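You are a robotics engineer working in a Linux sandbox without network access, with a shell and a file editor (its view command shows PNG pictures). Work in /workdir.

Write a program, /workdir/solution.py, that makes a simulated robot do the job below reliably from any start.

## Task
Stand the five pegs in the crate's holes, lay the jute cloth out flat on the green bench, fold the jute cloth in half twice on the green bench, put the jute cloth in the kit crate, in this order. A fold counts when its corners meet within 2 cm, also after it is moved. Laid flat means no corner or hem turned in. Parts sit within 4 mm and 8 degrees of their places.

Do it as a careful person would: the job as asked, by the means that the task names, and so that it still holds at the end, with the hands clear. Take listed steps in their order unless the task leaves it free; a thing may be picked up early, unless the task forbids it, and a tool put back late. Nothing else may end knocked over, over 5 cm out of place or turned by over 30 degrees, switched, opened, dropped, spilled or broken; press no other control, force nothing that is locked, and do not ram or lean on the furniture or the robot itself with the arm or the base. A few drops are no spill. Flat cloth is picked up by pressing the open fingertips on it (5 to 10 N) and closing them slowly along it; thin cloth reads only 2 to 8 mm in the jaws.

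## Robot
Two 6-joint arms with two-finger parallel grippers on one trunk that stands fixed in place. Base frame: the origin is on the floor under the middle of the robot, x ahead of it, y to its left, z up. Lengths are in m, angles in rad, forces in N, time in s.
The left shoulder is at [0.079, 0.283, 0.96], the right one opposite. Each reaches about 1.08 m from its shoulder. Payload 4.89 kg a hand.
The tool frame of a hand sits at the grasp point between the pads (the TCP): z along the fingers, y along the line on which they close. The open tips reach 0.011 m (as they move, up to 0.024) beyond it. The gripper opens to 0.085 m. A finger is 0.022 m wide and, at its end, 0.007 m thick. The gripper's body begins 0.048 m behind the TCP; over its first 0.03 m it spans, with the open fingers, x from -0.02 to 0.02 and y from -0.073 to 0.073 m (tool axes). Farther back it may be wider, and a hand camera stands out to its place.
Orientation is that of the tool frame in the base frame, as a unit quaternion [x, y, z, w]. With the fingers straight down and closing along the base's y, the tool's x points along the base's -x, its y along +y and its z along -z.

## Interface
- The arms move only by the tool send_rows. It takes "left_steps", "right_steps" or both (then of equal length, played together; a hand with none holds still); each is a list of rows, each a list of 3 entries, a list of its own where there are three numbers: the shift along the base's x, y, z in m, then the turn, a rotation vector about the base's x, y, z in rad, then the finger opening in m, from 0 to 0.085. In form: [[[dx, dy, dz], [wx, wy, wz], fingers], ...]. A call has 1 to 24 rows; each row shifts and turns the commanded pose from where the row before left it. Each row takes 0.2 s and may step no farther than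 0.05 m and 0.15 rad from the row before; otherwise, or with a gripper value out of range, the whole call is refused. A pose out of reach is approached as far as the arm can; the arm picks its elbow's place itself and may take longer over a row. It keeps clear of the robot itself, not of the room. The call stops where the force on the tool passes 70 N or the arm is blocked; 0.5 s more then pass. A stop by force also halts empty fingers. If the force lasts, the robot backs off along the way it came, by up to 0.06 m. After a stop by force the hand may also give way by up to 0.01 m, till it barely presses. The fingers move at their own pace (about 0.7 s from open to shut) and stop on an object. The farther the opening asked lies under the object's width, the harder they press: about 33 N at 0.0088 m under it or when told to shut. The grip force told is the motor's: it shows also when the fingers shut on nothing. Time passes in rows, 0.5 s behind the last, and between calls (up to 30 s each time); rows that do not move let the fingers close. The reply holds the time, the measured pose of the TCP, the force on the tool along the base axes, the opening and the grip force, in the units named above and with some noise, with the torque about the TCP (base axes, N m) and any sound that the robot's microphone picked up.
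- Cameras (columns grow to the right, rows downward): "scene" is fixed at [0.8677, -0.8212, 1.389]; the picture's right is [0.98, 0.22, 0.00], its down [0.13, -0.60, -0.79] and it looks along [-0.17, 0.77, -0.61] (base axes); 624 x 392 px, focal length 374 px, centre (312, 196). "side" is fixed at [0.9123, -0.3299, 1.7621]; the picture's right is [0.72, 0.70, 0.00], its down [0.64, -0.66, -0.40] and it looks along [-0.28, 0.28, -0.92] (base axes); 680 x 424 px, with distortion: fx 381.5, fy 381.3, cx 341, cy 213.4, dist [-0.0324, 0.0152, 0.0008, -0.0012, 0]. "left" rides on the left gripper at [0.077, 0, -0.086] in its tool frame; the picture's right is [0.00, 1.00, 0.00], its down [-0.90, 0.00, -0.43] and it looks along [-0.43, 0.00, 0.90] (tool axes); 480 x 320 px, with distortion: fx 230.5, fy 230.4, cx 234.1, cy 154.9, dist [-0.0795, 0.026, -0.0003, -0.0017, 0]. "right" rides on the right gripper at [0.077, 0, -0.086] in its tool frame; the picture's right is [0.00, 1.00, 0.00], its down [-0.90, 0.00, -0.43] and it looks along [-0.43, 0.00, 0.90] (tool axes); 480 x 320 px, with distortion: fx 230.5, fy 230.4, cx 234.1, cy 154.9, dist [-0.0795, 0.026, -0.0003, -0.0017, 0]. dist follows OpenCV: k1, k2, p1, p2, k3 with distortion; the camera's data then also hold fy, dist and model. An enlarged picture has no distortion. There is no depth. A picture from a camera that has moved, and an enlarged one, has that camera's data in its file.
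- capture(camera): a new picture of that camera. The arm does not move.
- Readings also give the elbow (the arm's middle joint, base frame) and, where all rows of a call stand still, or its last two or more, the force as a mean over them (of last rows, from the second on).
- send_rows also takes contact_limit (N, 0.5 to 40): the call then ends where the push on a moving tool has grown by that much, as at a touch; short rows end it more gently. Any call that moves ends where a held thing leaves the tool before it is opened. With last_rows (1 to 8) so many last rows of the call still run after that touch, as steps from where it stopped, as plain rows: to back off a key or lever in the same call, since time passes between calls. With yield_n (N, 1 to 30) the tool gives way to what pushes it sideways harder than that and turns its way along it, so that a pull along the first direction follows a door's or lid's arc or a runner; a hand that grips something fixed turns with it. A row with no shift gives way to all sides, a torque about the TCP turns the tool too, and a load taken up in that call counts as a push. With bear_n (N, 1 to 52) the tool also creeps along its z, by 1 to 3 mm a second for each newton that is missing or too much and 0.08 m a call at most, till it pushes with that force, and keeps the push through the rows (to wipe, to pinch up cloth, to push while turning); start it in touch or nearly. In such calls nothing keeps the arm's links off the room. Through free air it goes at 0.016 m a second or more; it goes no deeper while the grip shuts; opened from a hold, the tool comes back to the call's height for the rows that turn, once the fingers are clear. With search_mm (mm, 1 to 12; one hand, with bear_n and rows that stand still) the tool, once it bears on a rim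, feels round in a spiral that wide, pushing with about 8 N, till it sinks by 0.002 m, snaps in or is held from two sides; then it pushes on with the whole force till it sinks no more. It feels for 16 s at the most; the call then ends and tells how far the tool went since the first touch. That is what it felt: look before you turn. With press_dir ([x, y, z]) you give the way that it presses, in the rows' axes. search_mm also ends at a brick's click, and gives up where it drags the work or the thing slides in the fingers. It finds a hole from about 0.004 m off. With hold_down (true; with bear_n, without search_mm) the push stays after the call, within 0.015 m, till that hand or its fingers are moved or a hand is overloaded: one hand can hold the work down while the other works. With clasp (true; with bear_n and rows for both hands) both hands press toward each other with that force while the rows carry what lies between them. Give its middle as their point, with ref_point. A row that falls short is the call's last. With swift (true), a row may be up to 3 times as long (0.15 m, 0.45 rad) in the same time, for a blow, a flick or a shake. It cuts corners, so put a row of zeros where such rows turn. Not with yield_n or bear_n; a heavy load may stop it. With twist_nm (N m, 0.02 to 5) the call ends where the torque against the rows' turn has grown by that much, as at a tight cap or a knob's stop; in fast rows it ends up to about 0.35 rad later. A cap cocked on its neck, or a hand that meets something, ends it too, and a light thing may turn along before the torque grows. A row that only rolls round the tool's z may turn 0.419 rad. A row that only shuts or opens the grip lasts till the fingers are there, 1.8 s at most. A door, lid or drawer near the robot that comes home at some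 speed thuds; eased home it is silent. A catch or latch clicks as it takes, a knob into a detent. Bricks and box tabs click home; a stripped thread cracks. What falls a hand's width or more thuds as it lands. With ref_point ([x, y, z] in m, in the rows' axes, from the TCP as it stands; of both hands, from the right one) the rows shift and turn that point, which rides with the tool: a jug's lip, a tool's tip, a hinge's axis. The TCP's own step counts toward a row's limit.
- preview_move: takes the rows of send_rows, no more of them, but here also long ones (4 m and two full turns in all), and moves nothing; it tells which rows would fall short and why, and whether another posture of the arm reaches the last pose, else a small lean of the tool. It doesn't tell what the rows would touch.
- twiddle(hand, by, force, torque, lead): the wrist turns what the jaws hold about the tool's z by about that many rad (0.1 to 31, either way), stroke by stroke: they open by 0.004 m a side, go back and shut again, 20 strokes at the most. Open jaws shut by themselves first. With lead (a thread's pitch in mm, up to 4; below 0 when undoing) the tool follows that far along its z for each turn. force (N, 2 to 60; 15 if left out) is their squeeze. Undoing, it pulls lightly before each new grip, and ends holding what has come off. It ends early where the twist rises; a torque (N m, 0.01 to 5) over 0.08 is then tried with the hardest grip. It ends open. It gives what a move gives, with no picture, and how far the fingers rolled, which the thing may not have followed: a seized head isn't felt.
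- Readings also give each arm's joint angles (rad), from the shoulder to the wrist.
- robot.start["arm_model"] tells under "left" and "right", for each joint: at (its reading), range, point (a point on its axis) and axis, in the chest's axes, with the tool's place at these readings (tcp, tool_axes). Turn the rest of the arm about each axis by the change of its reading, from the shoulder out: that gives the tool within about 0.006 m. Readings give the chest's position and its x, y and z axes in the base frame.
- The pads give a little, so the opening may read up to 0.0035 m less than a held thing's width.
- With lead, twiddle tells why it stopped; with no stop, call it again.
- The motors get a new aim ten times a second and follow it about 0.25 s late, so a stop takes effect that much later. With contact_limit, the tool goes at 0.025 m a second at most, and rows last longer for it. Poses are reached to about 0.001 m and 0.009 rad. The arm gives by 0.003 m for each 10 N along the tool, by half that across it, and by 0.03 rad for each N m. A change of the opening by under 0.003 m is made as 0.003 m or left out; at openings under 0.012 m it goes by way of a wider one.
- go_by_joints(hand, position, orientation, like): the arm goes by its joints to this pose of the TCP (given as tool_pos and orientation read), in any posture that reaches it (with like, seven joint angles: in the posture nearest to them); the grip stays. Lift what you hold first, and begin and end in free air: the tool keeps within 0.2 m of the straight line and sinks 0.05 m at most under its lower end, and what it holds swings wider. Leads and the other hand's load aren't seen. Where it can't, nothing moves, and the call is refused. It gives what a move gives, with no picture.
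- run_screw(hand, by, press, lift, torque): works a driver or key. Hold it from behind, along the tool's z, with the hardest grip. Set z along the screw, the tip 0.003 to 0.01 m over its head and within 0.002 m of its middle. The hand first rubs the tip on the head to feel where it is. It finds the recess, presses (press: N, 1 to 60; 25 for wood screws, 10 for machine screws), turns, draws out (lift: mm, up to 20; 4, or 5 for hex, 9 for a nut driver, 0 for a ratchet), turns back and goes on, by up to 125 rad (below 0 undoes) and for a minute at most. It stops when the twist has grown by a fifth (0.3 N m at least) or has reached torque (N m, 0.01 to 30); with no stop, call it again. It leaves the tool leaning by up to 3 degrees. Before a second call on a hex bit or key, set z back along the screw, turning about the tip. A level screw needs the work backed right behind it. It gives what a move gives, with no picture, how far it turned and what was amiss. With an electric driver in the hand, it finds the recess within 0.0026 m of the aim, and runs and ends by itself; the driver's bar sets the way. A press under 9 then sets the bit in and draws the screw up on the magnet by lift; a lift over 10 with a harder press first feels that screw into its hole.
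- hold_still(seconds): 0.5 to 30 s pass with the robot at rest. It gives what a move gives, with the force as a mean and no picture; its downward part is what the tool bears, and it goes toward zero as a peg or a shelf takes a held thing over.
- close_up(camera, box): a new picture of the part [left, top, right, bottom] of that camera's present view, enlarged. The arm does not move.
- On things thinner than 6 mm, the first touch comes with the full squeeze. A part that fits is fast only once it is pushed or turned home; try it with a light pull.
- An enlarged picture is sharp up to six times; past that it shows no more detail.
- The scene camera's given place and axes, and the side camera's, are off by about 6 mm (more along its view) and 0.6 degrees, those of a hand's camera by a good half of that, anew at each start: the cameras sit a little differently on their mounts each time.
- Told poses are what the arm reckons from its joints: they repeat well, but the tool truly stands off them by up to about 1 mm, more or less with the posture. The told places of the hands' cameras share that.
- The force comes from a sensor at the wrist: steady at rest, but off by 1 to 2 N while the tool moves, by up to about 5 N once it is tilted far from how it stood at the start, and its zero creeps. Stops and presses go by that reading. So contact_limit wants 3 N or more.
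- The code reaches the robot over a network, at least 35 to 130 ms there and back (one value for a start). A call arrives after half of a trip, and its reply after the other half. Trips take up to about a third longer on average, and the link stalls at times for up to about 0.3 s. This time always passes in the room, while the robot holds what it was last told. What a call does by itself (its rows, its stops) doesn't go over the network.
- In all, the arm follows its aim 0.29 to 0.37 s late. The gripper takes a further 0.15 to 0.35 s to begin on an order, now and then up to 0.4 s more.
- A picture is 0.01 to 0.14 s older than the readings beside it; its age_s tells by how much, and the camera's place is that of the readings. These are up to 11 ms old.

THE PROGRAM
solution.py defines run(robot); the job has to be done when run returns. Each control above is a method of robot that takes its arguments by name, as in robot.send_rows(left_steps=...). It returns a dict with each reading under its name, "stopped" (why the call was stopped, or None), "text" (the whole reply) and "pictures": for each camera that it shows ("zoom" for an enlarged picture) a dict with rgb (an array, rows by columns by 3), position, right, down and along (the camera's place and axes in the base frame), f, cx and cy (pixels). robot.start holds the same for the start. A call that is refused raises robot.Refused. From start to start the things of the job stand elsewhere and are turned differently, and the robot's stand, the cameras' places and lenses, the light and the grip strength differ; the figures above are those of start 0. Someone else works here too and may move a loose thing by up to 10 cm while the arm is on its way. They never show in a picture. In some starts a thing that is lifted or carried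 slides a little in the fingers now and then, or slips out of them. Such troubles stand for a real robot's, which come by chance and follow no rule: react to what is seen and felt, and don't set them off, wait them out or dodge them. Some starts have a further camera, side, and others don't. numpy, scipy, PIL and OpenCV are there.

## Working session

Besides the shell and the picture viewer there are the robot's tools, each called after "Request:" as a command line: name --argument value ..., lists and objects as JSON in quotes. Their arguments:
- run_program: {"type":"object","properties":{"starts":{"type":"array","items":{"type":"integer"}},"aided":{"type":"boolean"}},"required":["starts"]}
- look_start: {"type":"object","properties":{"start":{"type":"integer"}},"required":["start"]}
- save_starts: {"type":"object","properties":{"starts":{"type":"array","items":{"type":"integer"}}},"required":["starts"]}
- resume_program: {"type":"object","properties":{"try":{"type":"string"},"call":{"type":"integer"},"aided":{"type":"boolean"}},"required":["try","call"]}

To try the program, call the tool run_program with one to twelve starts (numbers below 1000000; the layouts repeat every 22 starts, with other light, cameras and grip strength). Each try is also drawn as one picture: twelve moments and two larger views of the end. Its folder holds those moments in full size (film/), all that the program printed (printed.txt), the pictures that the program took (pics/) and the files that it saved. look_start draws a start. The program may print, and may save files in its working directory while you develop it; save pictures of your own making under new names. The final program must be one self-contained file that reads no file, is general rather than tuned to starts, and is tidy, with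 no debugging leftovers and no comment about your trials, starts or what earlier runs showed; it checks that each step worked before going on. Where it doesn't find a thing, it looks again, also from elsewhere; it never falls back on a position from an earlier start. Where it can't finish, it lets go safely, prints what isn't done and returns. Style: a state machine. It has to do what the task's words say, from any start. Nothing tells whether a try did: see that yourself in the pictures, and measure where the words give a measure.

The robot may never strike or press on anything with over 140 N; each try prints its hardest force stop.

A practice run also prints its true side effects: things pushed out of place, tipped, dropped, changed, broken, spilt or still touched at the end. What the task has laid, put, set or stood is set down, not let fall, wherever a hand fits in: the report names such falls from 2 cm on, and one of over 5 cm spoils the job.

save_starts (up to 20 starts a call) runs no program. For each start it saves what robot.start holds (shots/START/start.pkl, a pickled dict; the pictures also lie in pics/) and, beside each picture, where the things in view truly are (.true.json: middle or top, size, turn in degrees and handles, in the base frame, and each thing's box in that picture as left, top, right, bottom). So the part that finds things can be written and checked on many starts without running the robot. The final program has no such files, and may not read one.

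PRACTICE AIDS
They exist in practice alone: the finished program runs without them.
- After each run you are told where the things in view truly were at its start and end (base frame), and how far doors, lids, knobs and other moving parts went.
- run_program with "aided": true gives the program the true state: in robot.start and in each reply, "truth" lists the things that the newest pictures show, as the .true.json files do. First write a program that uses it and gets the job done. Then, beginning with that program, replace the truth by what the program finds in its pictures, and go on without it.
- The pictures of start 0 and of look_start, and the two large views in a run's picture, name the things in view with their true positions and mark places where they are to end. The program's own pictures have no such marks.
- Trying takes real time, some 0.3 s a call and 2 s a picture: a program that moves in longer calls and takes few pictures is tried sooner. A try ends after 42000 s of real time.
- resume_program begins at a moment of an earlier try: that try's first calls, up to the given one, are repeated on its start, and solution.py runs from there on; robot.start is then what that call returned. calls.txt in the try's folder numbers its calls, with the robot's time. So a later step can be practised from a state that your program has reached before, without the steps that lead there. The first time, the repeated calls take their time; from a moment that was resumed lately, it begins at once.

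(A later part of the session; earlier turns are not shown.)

```bash
cd /workdir; cat src/c_see.py src/d_arms.py
```

```text
# ---------------------------------------------------------------- finding things

def tints(colours):
    """Red and blue relative to green, and the brightness; all three are 1 on the bench."""
    red, green, blue = np.moveaxis(colours + 0.05, -1, 0)
    return red / green, blue / green, green / 1.05


def is_bench(colours):
    red, blue, bright = tints(colours)
    return (red < 1.18) & (blue < 1.17) & (blue > 0.7) & (bright > 0.2)


def is_yellow(colours, gloss=0.0):
    red, blue, _ = tints(colours)
    return (red > 1.25) & (blue < 0.58 + gloss)


def is_brown(colours):
    red, blue, _ = tints(colours)
    return (red > 1.3) & (blue > 0.55) & (blue < 1.1)


def disc(radius):
    return cv2.getStructuringElement(cv2.MORPH_ELLIPSE, (2 * radius + 1,) * 2)


def morph(mask, how, radius):
    return cv2.morphologyEx(mask.astype(np.uint8), how, disc(radius)) > 0


def regions(mask):
    """The connected parts of a mask as index arrays, largest first."""
    labels, _ = ndimage.label(mask)
    return sorted(ndimage.value_indices(labels, ignore_value=0).values(), key=lambda cells: -len(cells[0]))


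def level_grid(middle, half_x, half_y):
    """The points of a level rectangle, a millimetre apart, with x along the first axis."""
    x, y = np.arange(-half_x, half_x, 0.001), np.arange(-half_y, half_y, 0.001)
    return middle + x[:, None, None] * X + y[None, :, None] * Y


def find_front(view, middle):
    """The x of the bench's front edge, near middle; None if it does not show."""
    points = level_grid(middle, 0.2, 0.25)
    colours = view.colours(points)
    parts = regions(morph(is_bench(colours), cv2.MORPH_OPEN, 3))
    if not parts:
        return None
    rows, columns = parts[0]
    first = ndimage.minimum(rows, columns, np.unique(columns))
    row = int(np.median(first))
    if row < 10 or np.mean(np.abs(first - row) < 4) < 0.4 or not colours[row - 10, len(colours[0]) // 2].any():
        return None
    return points[row, 0, 0] - 0.0005


def find_holes(view, middle, half_x, half_y):
    """Middles of the round dark spots in pale wood, on the level of middle."""
    points = level_grid(middle, half_x, half_y)
    colours = view.colours(points)
    shade = np.log(colours[..., 0] + 0.1)
    ring = disc(10) - np.pad(disc(8), 2)
    rim = cv2.erode(ndimage.gaussian_filter(shade, 1), ring)
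    deep = (rim - ndimage.gaussian_filter(shade, 2) > 0.15) & (rim > 0.15)
    holes = []
    for cells in regions(deep):
        hole = points[cells].mean(0)
        near = distance(points, hole) < 0.009
        weight = np.clip((np.percentile(shade[near], 70) - shade[near] - 0.08) / 0.15, 0, 1)
        if weight.sum() > 30 and np.average(is_yellow(colours[near]), weights=weight) < 0.5:
            holes.append(np.average(points[near], axis=0, weights=weight))
    return holes


def find_heads(view, middle, half_x, half_y):
    """Middles of the heads of standing pegs, on the level of middle."""
    points = level_grid(middle, half_x, half_y)
    room = ndimage.distance_transform_edt(ndimage.binary_fill_holes(is_yellow(view.colours(points), 0.14)))
    return [np.average(points[cells], axis=0, weights=room[cells] - 9) for cells in regions(room > 9.5)]


def find_row(points, slack, within):
    """Five evenly spaced places from right to left with one of the points at each; None if there are none."""
    rows = []
    for first, last in combinations(sorted(points, key=lambda p: p[1]), 2):
        if abs(distance(first, last) / (HOLE_PITCH * (PEG_COUNT - 1)) - 1) < slack:
            found = [nearest(points, place, within) for place in np.linspace(first, last, PEG_COUNT)]
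            if all(p is not None for p in found):
                steps = np.arange(PEG_COUNT)
                step, start = np.polyfit(steps, found, 1)
                row = start + steps[:, None] * step
                rows.append((distance(row, found).sum(), row))
    return min(rows, key=lambda r: r[0])[1] if rows else None


def find_tip(view, peg):
    """The ray to the tip of a held peg that is about where peg (head, tip) says; None if it does not show."""
    axis, sight = unit(peg[1] - peg[0]), unit(peg[1] - view.pos)
    side = unit(np.cross(axis, sight))
    ahead = np.cross(sight, side)
    along, across = np.arange(-0.016, 0.025, 0.00025), np.arange(-0.012, 0.012, 0.00025)
    points = peg[1] + along[:, None, None] * ahead + across[None, :, None] * side
    parts = [cells for cells in regions(is_yellow(view.colours(points))) if cells[0].min() == 0]
    if not parts or not 20 < parts[0][0].max() < len(along) - 2:
        return None
    rows, columns = parts[0]
    end = along[rows.max()] - 0.002 * abs(axis @ sight)
    return view.ray(peg[1] + end * ahead + across[columns[rows > rows.max() - 16]].mean() * side)


def find_lying(view, middle, half_x, half_y):
    """Head and tip of each yellow thing that looks like a single peg lying on the level of middle."""
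    points = level_grid(middle, half_x, half_y)
    pegs = []
    for cells in regions(morph(is_yellow(view.colours(points)), cv2.MORPH_CLOSE, 3)):
        spots = points[cells]
        if not 350 < len(spots) < 2500:
            continue
        axis = np.linalg.eigh(np.cov(spots.T))[1][:, -1]
        along, across = np.array([axis, np.cross(Z, axis)]) @ (spots - spots.mean(0)).T
        if np.ptp(across[along > along.max() - 0.015]) > np.ptp(across[along < along.min() + 0.015]):
            along = -along
        head = (along < along.min() + 0.03) & (np.abs(across) > 0.007)
        if 0.06 < np.ptp(along) < 0.15 and head.any():
            pegs.append(np.array([spots[head].mean(0), spots[along > along.max() - 0.002].mean(0)]))
    return pegs


def fit_peg(guess, slack, head_rays=(), tip_rays=(), tip_level=None):
    """Head and tip of a peg from rays to them; slack tells how far each may be from the guess."""
    def misfit(values):
        peg = values.reshape(2, 3)
        terms = [((peg - guess) / np.reshape(slack, (2, 1))).ravel(), [(distance(*peg) - PEG_SPAN) / 0.001]]
        for end, rays in zip(peg, (head_rays, tip_rays)):
            terms += [np.cross(end - origin, way) / 0.0005 for origin, way in rays]
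        if tip_level is not None:
            terms.append([(peg[1, 2] - tip_level) / 0.0002])
        return np.concatenate(terms)

    return optimize.least_squares(misfit, np.ravel(guess), x_scale=0.001).x.reshape(2, 3)


class Footprint:
    """A rectangle on the bench; left and right are the y of its outermost corners."""

    def __init__(self, middle, along, length, width):
        self.middle, self.along, self.across = middle, along, np.cross(Z, along)
        self.half = np.array([length, width]) / 2
        self.left, self.right = middle[1] + np.array([1, -1]) * (self.half @ np.abs([along[1], along[0]]))

    def covers(self, points, margin):
        offset = (points - self.middle) @ np.array([self.along, self.across]).T
        return (np.abs(offset) < self.half + margin).all(-1)


class Crate(Footprint):
    """The crate, placed by the row of holes in its near rail (from right to left)."""

    def __init__(self, holes):
        self.holes, self.rail = holes, holes.mean(0)
        along = np.cross(unit(holes[-1] - holes[0]), Z)
        super().__init__(self.rail + along * (CRATE_LENGTH - RAIL_WIDTH) / 2, along, CRATE_LENGTH, CRATE_WIDTH)
        self.floor = at(self.middle + along * (RAIL_WIDTH - CRATE_WALL) / 2, self.rail[2] - HOLE_DEPTH)


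def block_under(heads):
    middle, size, turn = cv2.minAreaRect(np.float32(heads)[:, :2].copy())
    return Footprint(at(middle, 0), Rotation.from_euler("z", turn, degrees=True).apply(X), *np.add(size, 2 * BLOCK_RIM))


def find_cloth(views, points, others):
    """Those of the points that the cloth covers; others are the footprints of the wooden things."""
    brown = np.any([is_brown(view.colours(points)) for view in views], axis=0)
    for other in others:
        brown &= ~other.covers(points, 0.008)
    parts = regions(morph(morph(brown, cv2.MORPH_OPEN, 3), cv2.MORPH_ERODE, 2))
    if not parts or len(parts[0][0]) < 1000:
        raise Setback("the cloth is not in sight")
    return points[parts[0]]


def newly_covered(before, after, points):
    """The area of pale wood at those points that cloth has come to cover between two pictures."""
    gain = tints(after.colours(points))[0] - tints(before.colours(points))[0]
    return (ndimage.gaussian_filter(gain, 2) > 0.06).sum() * 1e-6


def corner(points, a, b):
    """The corner of a patch whose two edges there face the ways a and b."""
    near = points[distance(points, points[np.argmax(points @ (a + b))]) < 0.022]
    return a * (near @ a).max() + b * (near @ b).max() + Z * near[0, 2]


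def near_hem(cloth):
    """The two ends of the cloth's longest straight edge that faces the robot."""
    hull = cv2.approxPolyDP(cv2.convexHull(cloth[:, :2].astype(np.float32)), 0.008, True)[:, 0]
    edges = np.roll(hull, -1, 0) - hull
    across = -unit(at(edges[np.argmin(edges[:, 1])], 0))
    return {hand: corner(cloth, np.cross(Z, across), SIDE[hand] * across) for hand in HANDS}


def far_corners(cloth):
    return {hand: corner(cloth, X, SIDE[hand] * Y) for hand in HANDS}



def measure_cloth(cloth):
    """The lengths of its two sides, the widths of its two ends, and how much of a corner is missing at most."""
    near, far = near_hem(cloth), far_corners(cloth)
    return (np.array([distance(near[hand], far[hand]) for hand in HANDS]),
            np.array([distance(*ends.values()) for ends in (near, far)]),
            max(distance(cloth, end).min() for end in (*near.values(), *far.values())))

# ---------------------------------------------------------------- moving

Pose = namedtuple("Pose", "pos rot gap", defaults=(None, None, None))  # what is left out stays as it is


def upright(yaw):
    """Fingers straight down; at yaw 0 they close along y and the camera is on the robot's side."""
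    return Rotation.from_euler("z", yaw) * Rotation.from_quat([0, 1, 0, 0])


def lean(rot, toward, angle):
    """rot with the fingers swung toward a level direction."""
    return Rotation.from_rotvec(np.cross(unit(toward), Z) * angle) * rot


def pitched(toward, angle):
    """Fingers swung toward a level direction, closing across it, with the camera beneath them."""
    return lean(upright(heading(toward)), toward, angle)


def edgewise(side, pitch=0.0):
    """Fingers swung forward, closing in the plane of that swing; side +1 has the camera on the right."""
    return lean(upright(side * np.pi / 2), X, pitch)


def tip_reach(gap):
    """How far the fingertips stand beyond the TCP."""
    return np.interp(gap, (0.02, 0.04, 0.06, FULL_GAP), (0.024, 0.022, 0.0185, 0.011))


def by_tips(tips, rot, gap=None):
    return Pose(tips - rot.apply(Z) * tip_reach(gap or 0), rot, gap)


def shifted(pose, shift):
    return pose._replace(pos=pose.pos + shift)


class Arms:
    """Both arms: their latest readings, their cameras, and moves along straight legs."""

    def __init__(self, robot):
        self.robot = robot
        self.reply = robot.start
        self.asked = dict.fromkeys(HANDS, FULL_GAP)
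        self.loaded = set()
        self.cameras = {}
        chest = np.array(robot.start["chest position"])
        self.shoulder = {hand: chest + robot.start["arm_model"][hand]["point"][0] for hand in HANDS}

    def pos(self, hand):
        return np.array(self.reply[hand + "_tool_pos"])

    def rot(self, hand):
        return Rotation.from_quat(self.reply[hand + "_orientation"])

    def gap(self, hand):
        return self.reply[hand + "_finger_gap"]

    def tips(self, hand):
        return self.pos(hand) + self.rot(hand).apply(Z) * tip_reach(self.gap(hand))

    def to_tool(self, hand, points):
        return self.rot(hand).inv().apply(points - self.pos(hand))

    def to_base(self, hand, points):
        return self.pos(hand) + self.rot(hand).apply(points)

    def holds(self, hand):
        return self.asked[hand] == 0 and self.gap(hand) > 0.0007

    def outward(self, hand, point):
        return unit(at(point - self.shoulder[hand], 0))

    def reaches(self, hand, pose):
        fingers = pose.rot.apply(Z)
        wrist = pose.pos - HAND_LENGTH * fingers - self.shoulder[hand]
        out = np.sqrt(max(wrist[0] ** 2 + wrist[1] ** 2 - WRIST_OFFSET ** 2, 0))
        plane = heading(wrist) + SIDE[hand] * np.arctan2(WRIST_OFFSET, out)
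        pitch = np.arctan2(fingers @ (np.cos(plane), np.sin(plane), 0), -fingers[2])
        return np.hypot(out - WRIST_LINK * np.cos(pitch), wrist[2] - WRIST_LINK * np.sin(pitch)) < ARM_LENGTH

    def reaching(self, hand, tips, rot, gap=None, toward=X):
        """The pose with the fingertips there, leaning as much further as the arm's length asks."""
        for angle in np.arange(0, 0.91, 0.05):
            pose = by_tips(np.asarray(tips), lean(rot, toward, angle), gap)
            if self.reaches(hand, pose):
                break
        return pose

    def capture(self, hand):
        return self.robot.capture(camera=hand)["pictures"][hand]

    def look(self, hand):
        view = View(self.capture(hand), *self.cameras[hand])
        if self.asked[hand] == FULL_GAP:
            view.hide_fingers(self.pos(hand), self.rot(hand))
        return view

    def rows(self, paths, steps):
        """The rows of each hand from where it stands, and the leg that each row belongs to."""
        now = {hand: Pose(self.pos(hand), self.rot(hand), self.asked[hand]) for hand in paths}
        rows, legs = {hand: [] for hand in paths}, []
        for leg, step in enumerate(steps):
            changes = {}
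            for hand, path in paths.items():
                goal = Pose(*(old if new is None else new for new, old in zip(path[leg], now[hand])))
                changes[hand] = goal.pos - now[hand].pos, (goal.rot * now[hand].rot.inv()).as_rotvec()
                now[hand] = goal
            count = max(int(max(np.linalg.norm(shift) / step, np.linalg.norm(turn) / 0.14)) + 1
                        for shift, turn in changes.values())
            for hand, (shift, turn) in changes.items():
                rows[hand] += [[(shift / count).tolist(), (turn / count).tolist(), float(now[hand].gap)]] * count
            legs += [leg] * count
        return rows, legs

    def follow(self, paths, step=0.045, **options):
        """Takes the hands through their poses in time with each other; step is the way per row, or one for each leg.

        Returns whether a contact_limit ended the move.
        """
        steps = np.broadcast_to(step, len(next(iter(paths.values()))))
        rows, legs = self.rows(paths, steps)
        for first in range(0, len(legs), 24):
            sent = {hand: rows[hand][first:first + 24] for hand in paths}
            self.reply = self.robot.send_rows(**{hand + "_steps": sent[hand] for hand in paths}, **options)
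            stopped, text = self.reply["stopped"], self.reply["text"]
            cut = re.search(r"stopped in row (\d+)", text)
            row = min(first + int(cut[1]) if cut else first + 24, len(legs)) - 1
            self.asked.update({hand: rows[hand][row][2] for hand in paths})
            self.loaded -= {hand for hand in paths if self.asked[hand] > 0}
            for hand in self.loaded:
                if not self.holds(hand):
                    raise Setback(f"the {hand} hand lost its hold")
            if "out of reach" in text:
                raise Setback("a place is out of reach")
            if stopped and "left the tool" in stopped and not options and len(legs) > row + 1:
                return self.follow({hand: self.rest_of(path, legs[row]) for hand, path in paths.items()},
                                   steps[legs[row]:])
            if stopped and "contact_limit" in options:
                return True
            if stopped:
                raise Setback(stopped)
        return False

    @staticmethod
    def rest_of(path, leg):
        """The path from that leg on, its first pose filled in from the earlier ones."""
        filled = (next((value for value in reversed(values) if value is not None), None)
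                  for values in zip(*path[:leg + 1]))
        return [Pose(*filled), *path[leg + 1:]]

    def move(self, step=0.045, **goals):
        """Takes the hands straight to their poses and lets them settle."""
        self.follow({hand: [goal, Pose()] for hand, goal in goals.items()}, step)

    def feel(self, hand, goal, step, force):
        """Moves gently; returns whether the hand, or what it holds, met something on the way."""
        return self.follow({hand: [goal]}, step, contact_limit=force)

    def confirm_grip(self, hand, least, most):
        if not least < self.gap(hand) < most:
            raise Setback(f"the {hand} hand did not get hold")
        self.loaded.add(hand)
```

```bash
cd /workdir; cat src/e_pegs.py
```

```text
# ---------------------------------------------------------------- the job

class Job:
    """A state machine: each state is a method that does one step and returns the next state."""

    def __init__(self, robot):
        self.arms = Arms(robot)
        self.top = self.front = self.crate = None  # the bench's height, its front edge's x, the crate
        self.free = []  # numbers of the empty holes
        self.block_spot = None  # where standing pegs were last seen
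        self.drawn = []  # where the heads of the drawn pegs stood
        self.target = None  # the peg to take next: its head, or head and tip of a fallen one
        self.peg = None  # head and tip of the held peg in the tool frame
        self.cloth = None  # the points that the cloth covered at the last look
        self.folds = -1  # how often the cloth has been folded since it lay flat
        self.way_back = {}  # for each hand, the poses of a second fold that is under way
        self.empty_crate = None  # a view of the crate just before the cloth goes in
        self.fumbles = 0  # failed tries with the present peg
        self.done = 0  # how many of the STEPS are done

    # ---- getting to know the place

    def survey(self):
        self.calibrate()
        self.find_crate()
        guess = self.crate.rail[0] - 0.08
        for _ in range(4):
            camera = np.array([guess + 0.03, self.crate.left, self.top])
            self.arms.move(right=Pose(camera + (0.04, 0, 0.2), lean(upright(0), X, -0.35)))
            edge = find_front(self.arms.look("right"), camera)
            if edge is not None and 0 < camera[0] - edge < 0.07:
                self.front = edge
                return self.choose_peg
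            guess = guess - 0.1 if edge is None else edge
        raise Setback("the bench's front edge is not in sight")

    def calibrate(self):
        """Learns how each hand's camera sits and how the bench looks in it, from three pictures."""
        arms, shots = self.arms, {hand: [] for hand in HANDS}
        height = max(arms.pos(hand)[2] for hand in HANDS)
        for x, y in ((0.66, 0.36), (0.74, 0.3), (0.68, 0.26)):
            arms.move(**{hand: Pose(np.array([x, SIDE[hand] * y, height]), upright(0), FULL_GAP) for hand in HANDS})
            for hand in HANDS:
                shots[hand].append((arms.capture(hand), arms.pos(hand), arms.rot(hand)))
        for hand in HANDS:
            arms.cameras[hand] = (np.median([mount_error(*shot) for shot in shots[hand]], axis=0),
                                  bench_green([shot[0] for shot in shots[hand]]))

    def find_crate(self):
        """Finds the empty holes; the height of their rail, and so of the bench, follows from their spacing."""
        arms = self.arms
        height = arms.pos("right")[2]
        for x, y in ((0.68, -0.26), (0.68, -0.48), (0.8, -0.36), (0.58, -0.36), (0.72, -0.1)):
            arms.move(right=arms.reaching("right", (x, y, height), upright(0), FULL_GAP))
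            holes = self.measure_row(0.35)
            if holes is not None:
                arms.move(right=self.over_rail(holes.mean(0)))
                holes = self.measure_row(arms.look("right").pos[2] - holes[0, 2])
            if holes is not None:
                self.crate, self.top = Crate(holes), holes[0, 2] - RAIL_HEIGHT
                return
        raise Setback("the crate is not in sight")

    def measure_row(self, depth):
        view = self.arms.look("right")
        row = find_row(find_holes(view, view.pos + (0.1, 0, -depth), 0.2, 0.35), 0.35, 0.003)
        if row is None:
            return None
        return view.pos + (row - view.pos) * HOLE_PITCH / distance(row[0], row[1])

    def over_rail(self, rail):
        return self.arms.reaching("right", rail + (0.04, 0, 0.19), upright(0),
                                  None if self.arms.holds("right") else FULL_GAP)

    def read_crate(self):
        """Looks where the crate stands now and which of its holes are empty; returns the view."""
        rail = self.crate.rail
        for shift in (0 * X, 0.06 * Z - 0.04 * X, 0.06 * Z + 0.08 * Y, 0.06 * Z - 0.08 * Y):
            self.arms.move(right=self.over_rail(rail + shift))
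            view = self.arms.look("right")
            holes = find_holes(view, rail, 0.2, 0.3)
            heads = [at(head, rail[2]) for head in find_heads(view, at(rail, self.top + HEAD_HEIGHT), 0.2, 0.3)]
            row = find_row(holes + heads, 0.07, 0.009)
            if row is not None:
                break
        else:
            raise Setback("the crate is not in sight")
        seen = [nearest(holes, place, 0.009) for place in row]
        self.free = [k for k, place in enumerate(row) if nearest(heads, place, 0.009) is None]
        if distance(row, self.crate.holes).max() > 0.009:
            self.crate = Crate(row)
        if self.free:
            self.crate = Crate(self.crate.holes + np.mean([seen[k] - self.crate.holes[k] for k in self.free], axis=0))
        return view

    # ---- pegs

    def meeting_point(self):
        """Where a peg's head is while it changes hands."""
        return np.array([self.front + 0.15, self.crate.left + 0.25, self.top + 0.16])

    def choose_peg(self):
        self.read_crate()
        if not self.free:
            self.done = 1
            return self.judge_cloth
        meeting = self.meeting_point()
        spots = [meeting + (dx, dy, 0) for dx, dy in ((0, 0.28), (0.15, 0.28), (0, 0.45), (0.1, 0.12))]
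        for spot in ([] if self.block_spot is None else [self.block_spot]) + spots:
            heads = self.see_standing(spot)
            if heads:
                self.block_spot = np.mean(heads, axis=0)
                self.target = min(heads, key=lambda head: distance(head, meeting))
                return self.draw_peg
        return self.find_fallen

    def see_standing(self, spot):
        """The heads of the pegs that stand near spot: unlike lying ones, they show at one place from two sides."""
        arms, sights = self.arms, []
        for shift in (0.035 * Y, -0.035 * Y):
            arms.move(left=arms.reaching("left", at(spot + shift, self.top + 0.3), upright(0), FULL_GAP))
            sights.append(find_heads(arms.look("left"), at(spot, self.top + HEAD_HEIGHT), 0.25, 0.25))
        return [head for head in sights[1]
                if nearest(sights[0], head, 0.007) is not None and not self.crate.covers(head, 0.02)]

    def draw_peg(self):
        arms, head = self.arms, self.target
        for _ in range(3):
            outward = arms.outward("left", head)
            rot = arms.reaching("left", head + 0.06 * Z, pitched(outward, HEAD_PITCH), toward=outward).rot
            arms.move(left=Pose(head - 0.07 * rot.apply(Z), rot, 0.045))
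            seen = nearest(find_heads(arms.look("left"), head, 0.15, 0.15), head, 0.15)
            if seen is None:
                raise Setback("the peg is no longer there")
            moved, head = distance(seen, head), seen
            if moved < 0.008:
                break
            arms.move(left=Pose(arms.pos("left") + 0.02 * Z))
        self.take_peg("left", np.array([head, head - PEG_SPAN * Z]), Pose(head - 0.009 * rot.apply(Z), rot), HEAD_WIDTH)
        self.drawn.append(head)
        arms.move(0.02, left=Pose(arms.pos("left") + 0.055 * Z))
        return self.pass_peg

    def take_peg(self, hand, peg, grip, width):
        arms = self.arms
        if arms.feel(hand, grip, 0.01, 8):
            if distance(arms.pos(hand), grip.pos) > 0.006:
                raise Setback("something is in the way of the fingers")
            arms.follow({hand: [Pose(arms.pos(hand) + 0.002 * Z)]})
        arms.follow({hand: [Pose(gap=0)]})
        arms.confirm_grip(hand, width - 0.004, width + 0.003)
        self.peg = arms.to_tool(hand, peg) * (1, 0, 1)

    def peg_pitch(self):
        """The angle between the held peg and the fingers."""
        axis = self.peg[1] - self.peg[0]
        return np.arctan2(axis[0], axis[2])

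    def pass_peg(self):
        arms, head = self.arms, self.meeting_point()
        rot = pitched(-Y, min(self.peg_pitch(), (self.peg_pitch() + SHAFT_PITCH) / 2))
        offer = Pose(head - rot.apply(self.peg[0]), rot)
        peg = offer.pos + rot.apply(self.peg)
        ready = shifted(self.shaft_grip(peg), 0.02 * Z - 0.09 * Y)
        arms.follow({"left": [offer, Pose(), Pose()], "right": [shifted(ready, 0.08 * Z), ready, Pose()]})
        peg = arms.to_base("left", self.peg)
        rays = [ray for ray in (find_tip(arms.look(hand), peg) for hand in HANDS) if ray is not None]
        peg = fit_peg(peg, (0.002, 0.008), tip_rays=rays)
        if arms.feel("right", self.shaft_grip(peg), 0.02, 8):
            raise Setback("the right hand met the peg")
        arms.follow({"right": [Pose(gap=0)]})
        arms.confirm_grip("right", 0.006, 0.012)
        self.peg = arms.to_tool("right", peg) * (1, 0, 1)
        arms.follow({"left": [Pose(gap=0.045)]})
        arms.move(left=Pose(arms.pos("left") - 0.06 * rot.apply(Z) + 0.02 * Z))
        return self.set_peg

    @staticmethod
    def shaft_grip(peg):
        axis = unit(peg[1] - peg[0])
        rot = pitched(Y, SHAFT_PITCH + np.arctan2(axis[1], -axis[2]))
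        return Pose(peg[0] + SHAFT_GRIP * axis - 0.012 * rot.apply(Z), rot, 0.035)

    def peg_over(self, point):
        """The right hand's pose that has its peg upright with the tip at point."""
        rot = pitched(self.crate.along, self.peg_pitch())
        return Pose(point - rot.apply(self.peg[1]), rot)

    def see_peg(self, view, tip_level=None):
        peg = self.arms.to_base("right", self.peg)
        ray = find_tip(view, peg)
        if ray is None:
            raise Setback("the peg's tip is not where it should be")
        self.peg = self.arms.to_tool("right", fit_peg(peg, (0.003, 0.005), tip_rays=[ray], tip_level=tip_level))

    def set_peg(self):
        """Rests the tip on the rail beside the hole, where one picture shows exactly how far off it is, then sets it."""
        arms, crate = self.arms, self.crate
        hole = crate.holes[self.free[0]]
        between_pegs = self.free != list(range(self.free[0], PEG_COUNT))
        entry = hole - 0.06 * crate.along if between_pegs else hole + 0.09 * crate.across
        arms.move(right=self.peg_over(entry + 0.025 * Z))
        for within in (0.012, 0.005):
            view = arms.look("right")
            self.see_peg(view)
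            hole = nearest(find_holes(view, hole, 0.04, 0.04), hole, within)
            if hole is None:
                raise Setback("the hole is no longer there")
            beside = hole + 0.013 * crate.along * (-1 if between_pegs else 0) + 0.013 * crate.across * (not between_pegs)
            arms.move(0.025, right=self.peg_over(beside + 0.012 * Z))
        if not arms.feel("right", self.peg_over(beside - 0.008 * Z), 0.002, 4):
            raise Setback("the peg did not meet the rail")
        for _ in range(3):
            self.see_peg(arms.look("right"), hole[2])
            arms.follow({"right": [Pose(arms.pos("right") + 0.004 * Z), self.peg_over(hole + 0.004 * Z), Pose()]}, 0.01)
            arms.feel("right", self.peg_over(hole - (HOLE_DEPTH + 0.003) * Z), 0.004, 5)
            if arms.to_base("right", self.peg[1])[2] < hole[2] - HOLE_DEPTH + 0.006:
                break
        else:
            raise Setback("the peg does not go into the hole")
        arms.follow({"right": [Pose(gap=0.03)]})
        back = arms.pos("right") - 0.05 * crate.along + 0.02 * Z
        arms.follow({"right": [Pose(back), Pose(back + 0.1 * Z)]}, (0.02, 0.045))
        self.fumbles = 0
        return self.choose_peg

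    # ---- fallen pegs

    def standing_heads(self):
        return [at(hole, self.top + HEAD_HEIGHT) for k, hole in enumerate(self.crate.holes) if k not in self.free]

    def lying_pegs(self, view, middle, half):
        """What looks like a lying peg in that picture and is none of those that stand in the crate."""
        return [peg for peg in find_lying(view, middle, half, half)
                if all(distance(view.ray(peg[0])[1], view.ray(head)[1]) > 0.06 for head in self.standing_heads())]

    def find_fallen(self):
        arms = self.arms
        for dx, height in ((0.13, 0.25), (0.3, 0.25), (0.02, 0.18)):
            for hand, dy in (("left", 0.45), ("right", -0.1), ("left", 0.2), ("right", 0.08), ("left", 0.7),
                             ("right", -0.3)):
                spot = np.array([self.front + dx, self.crate.left + dy, self.top + HEAD_WIDTH / 2])
                arms.move(**self.resting() | {hand: arms.reaching(hand, spot + height * Z, upright(0), FULL_GAP)})
                pegs = self.lying_pegs(arms.look(hand), spot, 0.3)
                if pegs:
                    self.target = pegs[0]
                    return self.pick_fallen
        raise Setback("no peg is in sight")

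    def measure_fallen(self, hand):
        """Head and tip of the fallen peg, from several sides."""
        arms, peg, sights = self.arms, self.target, []
        middle = peg.mean(0)
        for dx, dy in ((0.04, 0.05), (0.04, -0.05), (-0.03, 0), (0.1, 0)):
            arms.move(**self.resting() | {hand: arms.reaching(hand, middle + (dx, dy, 0.15), upright(0), FULL_GAP)})
            view = arms.look(hand)
            seen = [found for found in self.lying_pegs(view, middle, 0.15) if distance(found, peg).max() < 0.05]
            sights += [[view.ray(end) for end in found] for found in seen[:1]]
            if len(sights) == 2:
                return fit_peg(peg, (0.02, 0.02), *zip(*sights))
        raise Setback("the fallen peg does not show clearly")

    def pick_fallen(self):
        """Takes the peg by its head where the left hand can; else moves it by its shaft to where it can."""
        arms = self.arms
        hand = "left" if self.target[:, 1].mean() > self.crate.left + 0.15 else "right"
        peg = self.measure_fallen(hand)
        axis = unit(peg[1] - peg[0])
        yaw = heading(-axis)
        tries, self.fumbles = self.fumbles, self.fumbles + 1
        by_head = hand == "left" and abs(yaw) < 2.3 and tries == 0
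        if by_head:
            spot, width = peg[0], HEAD_WIDTH
        else:
            spot, width = peg[0] + axis * (0.04, 0.04, 0.07, 0.022)[tries % 4], SHAFT_WIDTH
            if np.cos(yaw) * (-1) ** (tries // 2) < -0.6:
                yaw = heading(axis)
        yaw = np.clip(yaw, -2.6, 2.6)
        grip = arms.reaching(hand, spot - 0.008 * Z, upright(yaw), width + 0.018, arms.outward(hand, spot))
        arms.follow({hand: [shifted(grip, 0.15 * Z), shifted(grip, 0.11 * Z), Pose()]})
        self.take_peg(hand, peg, grip, width)
        self.fumbles = 0
        arms.move(0.025, **{hand: Pose(at(arms.pos(hand), self.top + 0.17))})
        if by_head:
            return self.pass_peg
        self.lay_peg(hand)
        return self.choose_peg

    def lay_peg(self, hand):
        """Lays the held peg down under the meeting point, its tip to the left."""
        arms, side = self.arms, np.sign(self.peg_pitch())
        rot = pitched(-side * Y, side * max(abs(self.peg_pitch()) - np.pi / 2, -0.8))
        held = rot.apply(self.peg)
        low = Pose(at(self.meeting_point(), self.top) - at(held[0], held[:, 2].min()), rot)
        arms.follow({hand: [Pose(rot=upright(0)), shifted(low, 0.15 * Z), shifted(low, 0.05 * Z)]})
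        arms.feel(hand, low, 0.005, 4)
        arms.follow({hand: [Pose(gap=0.04)]})
        arms.follow({hand: [Pose(arms.pos(hand) + 0.15 * Z)]})
```

```bash
cd /workdir; cat src/f_cloth.py src/g_run.py
```

```text
    # ---- cloth

    def wooden_things(self):
        return self.crate, block_under(self.drawn)

    def lane(self):
        """The y of the middle of the cloth's place between crate and block."""
        crate, block = self.wooden_things()
        least, most = crate.left + CLOTH_WIDTH / 2 + 0.05, block.right - CLOTH_WIDTH / 2 - 0.025
        return np.clip(-0.01, least, most) if least < most else (least + most) / 2

    def see_cloth(self, height=0.27):
        """Looks at the cloth with a hand over each of its sides, or over its middle once it is small."""
        arms = self.arms
        middle = np.array([self.front + 0.25, self.lane(), self.top + 0.002 + 0.002 * max(self.folds, 0)])
        sides = {"right": -CLOTH_WIDTH / 4} if self.folds == 2 else {"left": 0.17, "right": -0.17}
        arms.move(**self.resting() | {hand: arms.reaching(hand, middle + (-0.17, y, height), lean(upright(0), X, -0.15),
                                                          FULL_GAP) for hand, y in sides.items()})
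        self.cloth = find_cloth([arms.look(hand) for hand in sides], level_grid(middle, 0.33, 0.42), self.wooden_things())
        return near_hem(self.cloth)

    def judge_cloth(self):
        """Measures the cloth and goes on with what its shape calls for."""
        self.see_cloth()
        lengths, widths, missing = measure_cloth(self.cloth)
        overhanging = self.cloth[:, 0].min() < self.front + 0.002
        for folds, (length, width) in enumerate(CLOTH_SHAPES[:self.folds + 1]):
            slack = 0.03 if folds else 0.015
            if np.allclose(widths, width, atol=slack) and lengths.max() < length + slack:
                if overhanging and lengths.min() > length - 0.09:
                    self.folds = folds
                    return self.draw_onto_bench
                if lengths.min() > length - slack and missing < slack * 0.7:
                    self.folds, self.done = folds, 2 + folds
                    return (self.fold_once, self.fold_twice, self.stow)[folds]
        self.folds, self.done = -1, 1
        return self.spread

    def slide(self, strokes, rots, gap=0.0):
        """Presses the fingertips on the cloth and takes it along; strokes holds each hand's start and end."""
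        arms = self.arms
        poses = {hand: by_tips(at(strokes[hand][0], self.top + 0.009), rots[hand], gap) for hand in strokes}
        arms.follow({hand: [shifted(pose, 0.05 * Z), pose] for hand, pose in poses.items()}, (0.045, 0.02))
        arms.follow({hand: [Pose()] * 6 + [Pose(arms.pos(hand) + at(end - start, 0)), Pose()]
                     for hand, (start, end) in strokes.items()}, 0.015, bear_n=6)
        arms.follow({hand: [Pose(arms.pos(hand) + 0.05 * Z)] for hand in strokes}, 0.02)

    def draw_onto_bench(self):
        arms, far = self.arms, far_corners(self.cloth)
        shift = X * max(self.front + 0.015 + CLOTH_SHAPES[self.folds][0] - min(end[0] for end in far.values()), 0.01)
        if self.folds == 2:
            spot = at((self.front + 0.12, self.cloth[:, 1].mean() - 0.02), self.top)
            self.slide({"right": (spot, spot + shift)}, {"right": upright(0)}, FULL_GAP)
            return self.judge_cloth
        spots = {hand: at(far[hand] - (0.04, SIDE[hand] * 0.03, 0), self.top) for hand in HANDS}
        while not all(arms.reaches(hand, by_tips(spots[hand] + shift + 0.04 * Z, edgewise(SIDE[hand], pitch)))
                      for hand, pitch in (("left", 0.75), ("right", 0.5))):
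            spots = {hand: spot - 0.01 * X for hand, spot in spots.items()}
        rots = {hand: arms.reaching(hand, spots[hand] + shift + 0.04 * Z, edgewise(SIDE[hand], 0.3)).rot for hand in HANDS}
        self.slide({hand: (spot, spot + shift) for hand, spot in spots.items()}, rots)
        return self.judge_cloth

    def overhang_hem(self):
        """Slides the near hem over the bench's edge, square and in the lane; returns its corners."""
        hem = near_hem(self.cloth)
        for _ in range(3):
            width = distance(*hem.values())
            if abs(width - CLOTH_WIDTH) > 0.035:
                raise Setback("the cloth's near hem does not lie free")
            across = unit(hem["left"] - hem["right"])
            inward = np.cross(across, Z) * (OVERHANG + 0.016)
            self.slide({hand: (hem[hand] + inward - SIDE[hand] * 0.023 * across,
                               at((self.front + 0.016, self.lane() + SIDE[hand] * (width / 2 - 0.023)), self.top))
                        for hand in HANDS},
                       {hand: lean(edgewise(SIDE[hand]), SIDE[hand] * Y, 0.1) for hand in HANDS})
            hem = self.see_cloth(0.2)
            if all(0.012 < self.front - end[0] < OVERHANG + 0.009 for end in hem.values()):
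                return hem
        raise Setback("the cloth does not slide over the bench's edge")

    def take_overhang(self, ys, sides=SIDE):
        """Brings a finger up under the overhanging cloth and closes the other one down on it."""
        def jaw(hand, x, z, gap):
            rot = edgewise(sides[hand], EDGE_PITCH)
            lower_tip = np.array([self.front + x, ys[hand], self.top + z])
            return by_tips(lower_tip + gap / 2 * np.array([np.cos(EDGE_PITCH), 0, np.sin(EDGE_PITCH)]), rot, gap)

        way = ((-0.045, 0.03), (-0.045, -0.035), (-0.01, -0.034), (-0.003, -0.02), (-0.003, -0.003))
        self.arms.follow({hand: [jaw(hand, x, z, 0.06) for x, z in way] for hand in ys},
                         (0.045, 0.025, 0.015, 0.012, 0.012))
        gaps = (0.06, 0.048, 0.036, 0.024, 0.013, 0, 0)
        self.arms.follow({hand: [jaw(hand, *way[-1], was)._replace(gap=gap) for was, gap in zip(gaps, gaps[1:])]
                          for hand in ys})
        for hand in ys:
            self.arms.confirm_grip(hand, 0.0007, 0.012)

    def take_hem(self):
        """Takes the near hem by its corners and hangs the cloth with its lower end over the front edge."""
        hem = self.overhang_hem()
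        ys = {hand: hem[hand][1] - SIDE[hand] * HEM_INSET for hand in HANDS}
        self.take_overhang(ys)
        self.carry(ys, [(0, 0.05, EDGE_PITCH - 0.1)], 0.025)
        self.carry(ys, [(0.1, 0.28, 0.45), (0.11, 0.45, 0.05), (-0.05, 0.45, 0), (-0.05, 0.37, 0), (0.05, 0.33, 0)])
        return hem, ys

    def carry(self, ys, way, step=0.045):
        """Moves the held hem; way lists its distance from the front edge, its height and the least pitch."""
        self.arms.follow({hand: [self.arms.reaching(hand, (self.front + x, ys[hand], self.top + z),
                                                    edgewise(SIDE[hand], pitch)) for x, z, pitch in way]
                          for hand in HANDS}, step)

    def spread(self):
        """Drags the hanging cloth over the front edge and lays it down toward the back of the bench."""
        arms = self.arms
        _, ys = self.take_hem()
        end = CLOTH_LENGTH - 0.014
        while not all(arms.reaches(hand, by_tips(np.array([self.front + end + 0.015, ys[hand], self.top + 0.04]),
                                                 edgewise(SIDE[hand], 0.6))) for hand in HANDS):
            end -= 0.005
        self.carry(ys, [(end - 0.08, 0.08, 0.3), (end, 0.028, 0.5)], (0.045, 0.025))
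        arms.follow({hand: [Pose(gap=0.03)] for hand in HANDS})
        self.carry(ys, [(end + 0.03, 0.06, 0.5), (end - 0.1, 0.2, 0.3)], (0.02, 0.045))
        self.folds = 0
        return self.judge_cloth

    def fold_once(self):
        """Lays the lower half of the hanging cloth on the bench and brings the held hem back onto the free one."""
        arms = self.arms
        hem, ys = self.take_hem()
        self.carry(ys, [(0.3, 0.22, 0.3), (0.27, 0.15, 0.2), (0.13, 0.1, 0.25), (0.13, 0.1, 0.25)],
                   (0.035, 0.03, 0.03, 0.03))
        free = {}
        for hand in HANDS:
            points = level_grid(np.array([self.front + 0.02, hem[hand][1], self.top + 0.002]), 0.08, 0.06)
            free[hand] = corner(find_cloth([arms.look(hand)], points, self.wooden_things()), -X, SIDE[hand] * Y)
        self.lay_hem(hem, free)
        self.folds = 1
        return self.judge_cloth

    def lay_hem(self, taken, places):
        """Lays the held corners, which were taken where taken says, on those places and lets go."""
        arms, paths = self.arms, {}
        across = unit(places["left"] - places["right"])
        inward = np.cross(across, Z)
        for hand in HANDS:
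            spot = places[hand] + inward * (self.front + 0.006 - taken[hand][0]) - SIDE[hand] * HEM_INSET * across
            rot = upright(heading(inward) + SIDE[hand] * np.pi / 2)
            paths[hand] = [by_tips(at(spot + inward * x, self.top + z), lean(rot, inward, pitch))
                           for x, z, pitch in ((0.02, 0.04, 0.6), (0, 0.018, 0.8))]
        arms.follow(paths, (0.03, 0.02))
        arms.follow({hand: [Pose(gap=0.015), Pose(arms.pos(hand) + (-0.035, 0, 0.01)),
                            Pose(arms.pos(hand) + (-0.05, 0, 0.14))] for hand in HANDS}, (0.02, 0.02, 0.045))

    def lay_again(self):
        """Hangs the once folded cloth from its four corners and lays it down afresh."""
        self.see_cloth()
        hem, ys = self.take_hem()
        self.carry(ys, [(0.26, 0.26, 0.2), (0.25, 0.2, 0.2), (0.13, 0.1, 0.25)], (0.035, 0.02, 0.03))
        self.lay_hem(hem, {hand: hem[hand] + 0.045 * X for hand in HANDS})
        return self.judge_cloth

    @staticmethod
    def pinch_pose(spot):
        return by_tips(spot + (0, 0.004 - PINCH_GAPS[0] / 2, 0.008), lean(upright(0), -Y, 0.05), PINCH_GAPS[0])

    def pinch_crease(self, hand, spot):
        """Pinches up both layers at the cloth's left side, the inner finger staying put."""
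        arms, down = self.arms, self.pinch_pose(spot)
        arms.follow({hand: [shifted(down, 0.06 * Z), shifted(down, 0.03 * Z), down]}, (0.045, 0.03, 0.02))
        closing = [Pose(arms.pos(hand) - Y * (PINCH_GAPS[0] - was) / 2, gap=gap)
                   for was, gap in zip(PINCH_GAPS, PINCH_GAPS[1:])]
        arms.follow({hand: [Pose()] * 5 + closing + [Pose()] * 2}, bear_n=9)
        arms.confirm_grip(hand, 0.0007, 0.02)

    def fold_twice(self):
        """Lays the left half on the right one; the hand that holds its two near corners rolls over with them."""
        arms = self.arms
        hem = self.overhang_hem()
        far = far_corners(self.cloth)
        crease = far["left"] - 0.014 * X
        roller, pincher = HANDS if arms.reaches("right", shifted(self.pinch_pose(crease), 0.08 * Z)) else HANDS[::-1]
        arms.move(**{pincher: arms.reaching(pincher, far[pincher] + 0.15 * Z, upright(0), PINCH_GAPS[0])})
        self.take_overhang({roller: hem["left"][1] - HEM_INSET}, {roller: 1})
        self.pinch_crease(pincher, crease)
        start = {hand: arms.tips(hand) for hand in HANDS}
        end = {roller: np.array([start[roller][0] + 0.007 + hem["right"][0] - hem["left"][0],
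                                 hem["right"][1] + HEM_INSET + 0.001, 0]),
               pincher: far["right"] + (-0.008, 0.033, 0)}
        rot, paths = arms.rot(roller), {hand: [] for hand in HANDS}
        # The way ends low and level, which draws the upper half taut: a steep descent would lay a pleat into it.
        for part, height, roll in ((0.02, 0.035, 0.1), (0.25, 0.11, 0.3), (0.5, 0.13, 0.55), (0.72, 0.065, 0.8),
                                   (0.85, 0.024, 0.95), (1, 0.016, 1)):
            spot = {hand: start[hand] + part * (end[hand] - start[hand]) for hand in HANDS}
            paths[roller].append(by_tips(at(spot[roller], self.top + height), rot * Rotation.from_rotvec(Z * np.pi * roll)))
            paths[pincher].append(arms.reaching(pincher, at(spot[pincher], self.top + 0.017 + 0.87 * height), upright(0)))
        self.way_back = {hand: [*paths[hand][::-1], Pose(arms.pos(hand) + 0.005 * Z, arms.rot(hand))] for hand in HANDS}
        arms.follow(paths, 0.03)
        self.way_back = {}
        near, far = arms.pos(roller), arms.tips(pincher)
        arms.follow({roller: [Pose(gap=0.015), Pose(near + (-0.04, 0, 0.012)), Pose(near + (-0.05, 0, 0.12))],
                     pincher: [Pose(gap=0.045), *(arms.reaching(pincher, far + shift, upright(0), 0.045)
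                                                  for shift in ((0, -0.02, 0.04), (0, 0, 0.15)))]}, (0.02, 0.02, 0.045))
        arms.move(left=Pose(arms.pos("left") + 0.3 * Y, pitched(X, 0.5)))
        self.folds = 2
        return self.smooth_corner

    def smooth_corner(self):
        """Strokes the corner that was pinched down flat on the one beneath it."""
        arms = self.arms
        self.see_cloth()
        spot = at(far_corners(self.cloth)["right"] - 0.012 * X, self.top)
        way = ((0.035, 0.08), (0.035, 0.025), (0.018, 0.018), (0.008, 0.008))
        arms.follow({"right": [arms.reaching("right", spot + (0, y, z), upright(0), 0) for y, z in way]},
                    (0.045, 0.03, 0.01, 0.006))
        arms.follow({"right": [Pose()] * 12}, bear_n=12)
        arms.follow({"right": [Pose(arms.pos("right") + 0.06 * Z)]}, 0.01)
        return self.judge_cloth

    def stow(self):
        """Takes the folded cloth where its four corners meet, hangs it, and lays it down across the crate."""
        arms = self.arms
        for _ in range(3):
            near = corner(self.cloth, -X, -Y)
            spot = near + (0.05, 0.06, 0)
            self.slide({"right": (spot, at((self.front + 0.025, spot[1]), self.top))}, {"right": upright(0)}, FULL_GAP)
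            self.see_cloth(0.2)
            near = corner(self.cloth, -X, -Y)
            if self.front - near[0] > 0.014:
                break
        else:
            raise Setback("the cloth does not slide over the bench's edge")
        self.empty_crate = self.read_crate()
        arms.move(right=Pose(near + (-0.03, 0, 0.2), edgewise(1, 0.6)))
        self.take_overhang({"right": near[1] + 0.018}, {"right": 1})
        crate, grip = self.crate, at(arms.tips("right"), self.top)
        size, held = np.array([CLOTH_LENGTH, CLOTH_WIDTH, 0]) / 2, at(grip - near, 0)
        turn = Rotation.from_euler("z", heading(crate.along))
        length, out = np.linalg.norm(size - held), unit(size - held)
        end, lay = crate.floor + turn.apply(held - size / 2 + 0.011 * X), turn.apply(out)

        def poses(origin, way, stations, turn=Rotation.identity()):
            return [arms.reaching("right", origin + way * along + Z * up, turn * edgewise(1, pitch))
                    for along, up, pitch in stations]

        lift = poses(grip, out, ((0, 0.04, 1.06), (0.1, 0.18, 0.52), (0.17, length + 0.03, 0.25),
                                 (0.2, length + 0.07, 0.25)))
        lower = poses(end, lay, ((length + 0.012, length + 0.06, 0.25), (length + 0.012, length + 0.015, 0.25),
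                                 (length - 0.03, length - 0.025, 0.25), (0.09, 0.11, 0.25), (0.02, 0.045, 0),
                                 (0.005, 0.018, 0)), turn)
        arms.follow({"right": lift + lower[:1]}, (0.02, 0.035, 0.035, 0.035, 0.03))
        arms.follow({"right": lower[1:]}, (0.02, 0.02, 0.03, 0.02, 0.02))
        arms.follow({"right": [Pose(gap=0.035), Pose(arms.pos("right") + 0.05 * Z), Pose(arms.pos("right") + 0.18 * Z)]},
                    (0.02, 0.02, 0.045))
        return self.check_crate

    def check_crate(self):
        """The job is done when the cloth lies within the crate's walls and the pegs still stand."""
        view, crate = self.read_crate(), self.crate
        inside = newly_covered(self.empty_crate, view, level_grid(crate.floor, 0.135, 0.11))
        around = level_grid(crate.middle, 0.2, 0.16)
        outside = morph(is_brown(view.colours(around)) & ~crate.covers(around, 0.012), cv2.MORPH_OPEN, 4)
        if inside < 0.6 * np.prod(CLOTH_SHAPES[2]) or outside.sum() > 500:
            raise Setback("the cloth does not lie in the crate")
        self.done = 0 if self.free else len(STEPS)
        return None
    # ---- setbacks

    def resting(self):
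        """Poses in which the hands are clear of everything and of each other."""
        return {hand: Pose(np.array([self.front + 0.08, self.crate.left + 0.2 + SIDE[hand] * 0.35, self.top + 0.28]),
                           upright(0), FULL_GAP) for hand in HANDS}

    def withdraw(self, hands):
        """Opens those hands, draws them back along their fingers, and rests them."""
        arms = self.arms
        arms.follow({hand: [Pose(gap=max(arms.asked[hand], 0.04))] for hand in hands})
        arms.follow({hand: [Pose(arms.pos(hand) - 0.04 * arms.rot(hand).apply(Z) + 0.015 * Z)] for hand in hands}, 0.02)
        arms.follow({hand: [Pose(at(arms.pos(hand), max(arms.pos(hand)[2], self.top + 0.2)))] for hand in hands}, 0.03)
        for hand in sorted(hands, key=lambda hand: distance(arms.pos(hand), self.resting()[hand].pos)):
            arms.move(**{hand: self.resting()[hand]})

    def secure_peg(self):
        """Rests the empty hands and lifts a peg that is still held; returns the hand that has it."""
        arms = self.arms
        holder = next((hand for hand in ("right", "left") if hand in arms.loaded and arms.holds(hand)), None)
        arms.loaded &= {holder}
        self.withdraw([hand for hand in HANDS if hand != holder])
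        if holder:
            arms.move(0.02, **{holder: Pose(at(arms.pos(holder), self.top + 0.2))})
        return holder

    def recover_peg(self):
        """A peg that is still held gets two more tries and is then laid down."""
        holder = self.secure_peg()
        if holder is None:
            return self.choose_peg
        self.fumbles += 1
        if self.fumbles > 2:
            self.fumbles = 0
            self.lay_peg(holder)
            return self.choose_peg
        if holder == "left":
            return self.pass_peg
        self.read_crate()
        return self.set_peg

    def recover_cloth(self):
        """Undoes a second fold that was cut short, or else lays down what is still held of the cloth."""
        arms = self.arms
        if self.way_back:
            way, self.way_back, arms.loaded = self.way_back, {}, set()
            passed = min(sum(pose.pos[1] > arms.pos(hand)[1] for pose in way[hand]) for hand in HANDS)
            arms.follow({hand: way[hand][-max(passed, 1):] for hand in HANDS}, 0.025)
            self.withdraw(HANDS)
            return self.lay_again
        holders = [hand for hand in arms.loaded if arms.holds(hand) and arms.tips(hand)[2] > self.top + 0.05]
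        arms.loaded = set()
        if holders:
            arms.follow({hand: [arms.reaching(hand, (self.front + x, self.lane() + SIDE[hand] * 0.16, self.top + z),
                                              edgewise(SIDE[hand], 0.3)) for x, z in ((0.05, 0.33), (0.33, 0.03))]
                         for hand in holders}, 0.03)
        self.withdraw(HANDS)
        return self.judge_cloth

    def recover(self):
        if self.front is None:
            return self.survey
        return self.recover_cloth if self.done else self.recover_peg

    def give_up(self):
        """Lays down what is held and takes the hands clear."""
        arms = self.arms
        if self.front is not None:
            with suppress(Setback, arms.robot.Refused):
                if self.done:
                    self.recover_cloth()
                elif self.secure_peg():
                    self.lay_peg(*arms.loaded)
            with suppress(Setback, arms.robot.Refused):
                self.withdraw(HANDS)

    # ---- the machine

    def run(self):
        state, visits, setbacks = self.survey, Counter(), 0
        while state:
            visits[state] += 1
            if visits[state] > MOST_VISITS or setbacks > MOST_SETBACKS:
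                state = self.give_up
            try:
                state = state()
            except (Setback, self.arms.robot.Refused) as setback:
                print(f"{state.__name__}: {setback}")
                state, setbacks = self.recover(), setbacks + 1
        if self.done < len(STEPS):
            print("Not done:", "; ".join(STEPS[self.done:]))


def run(robot):
    Job(robot).run()
```

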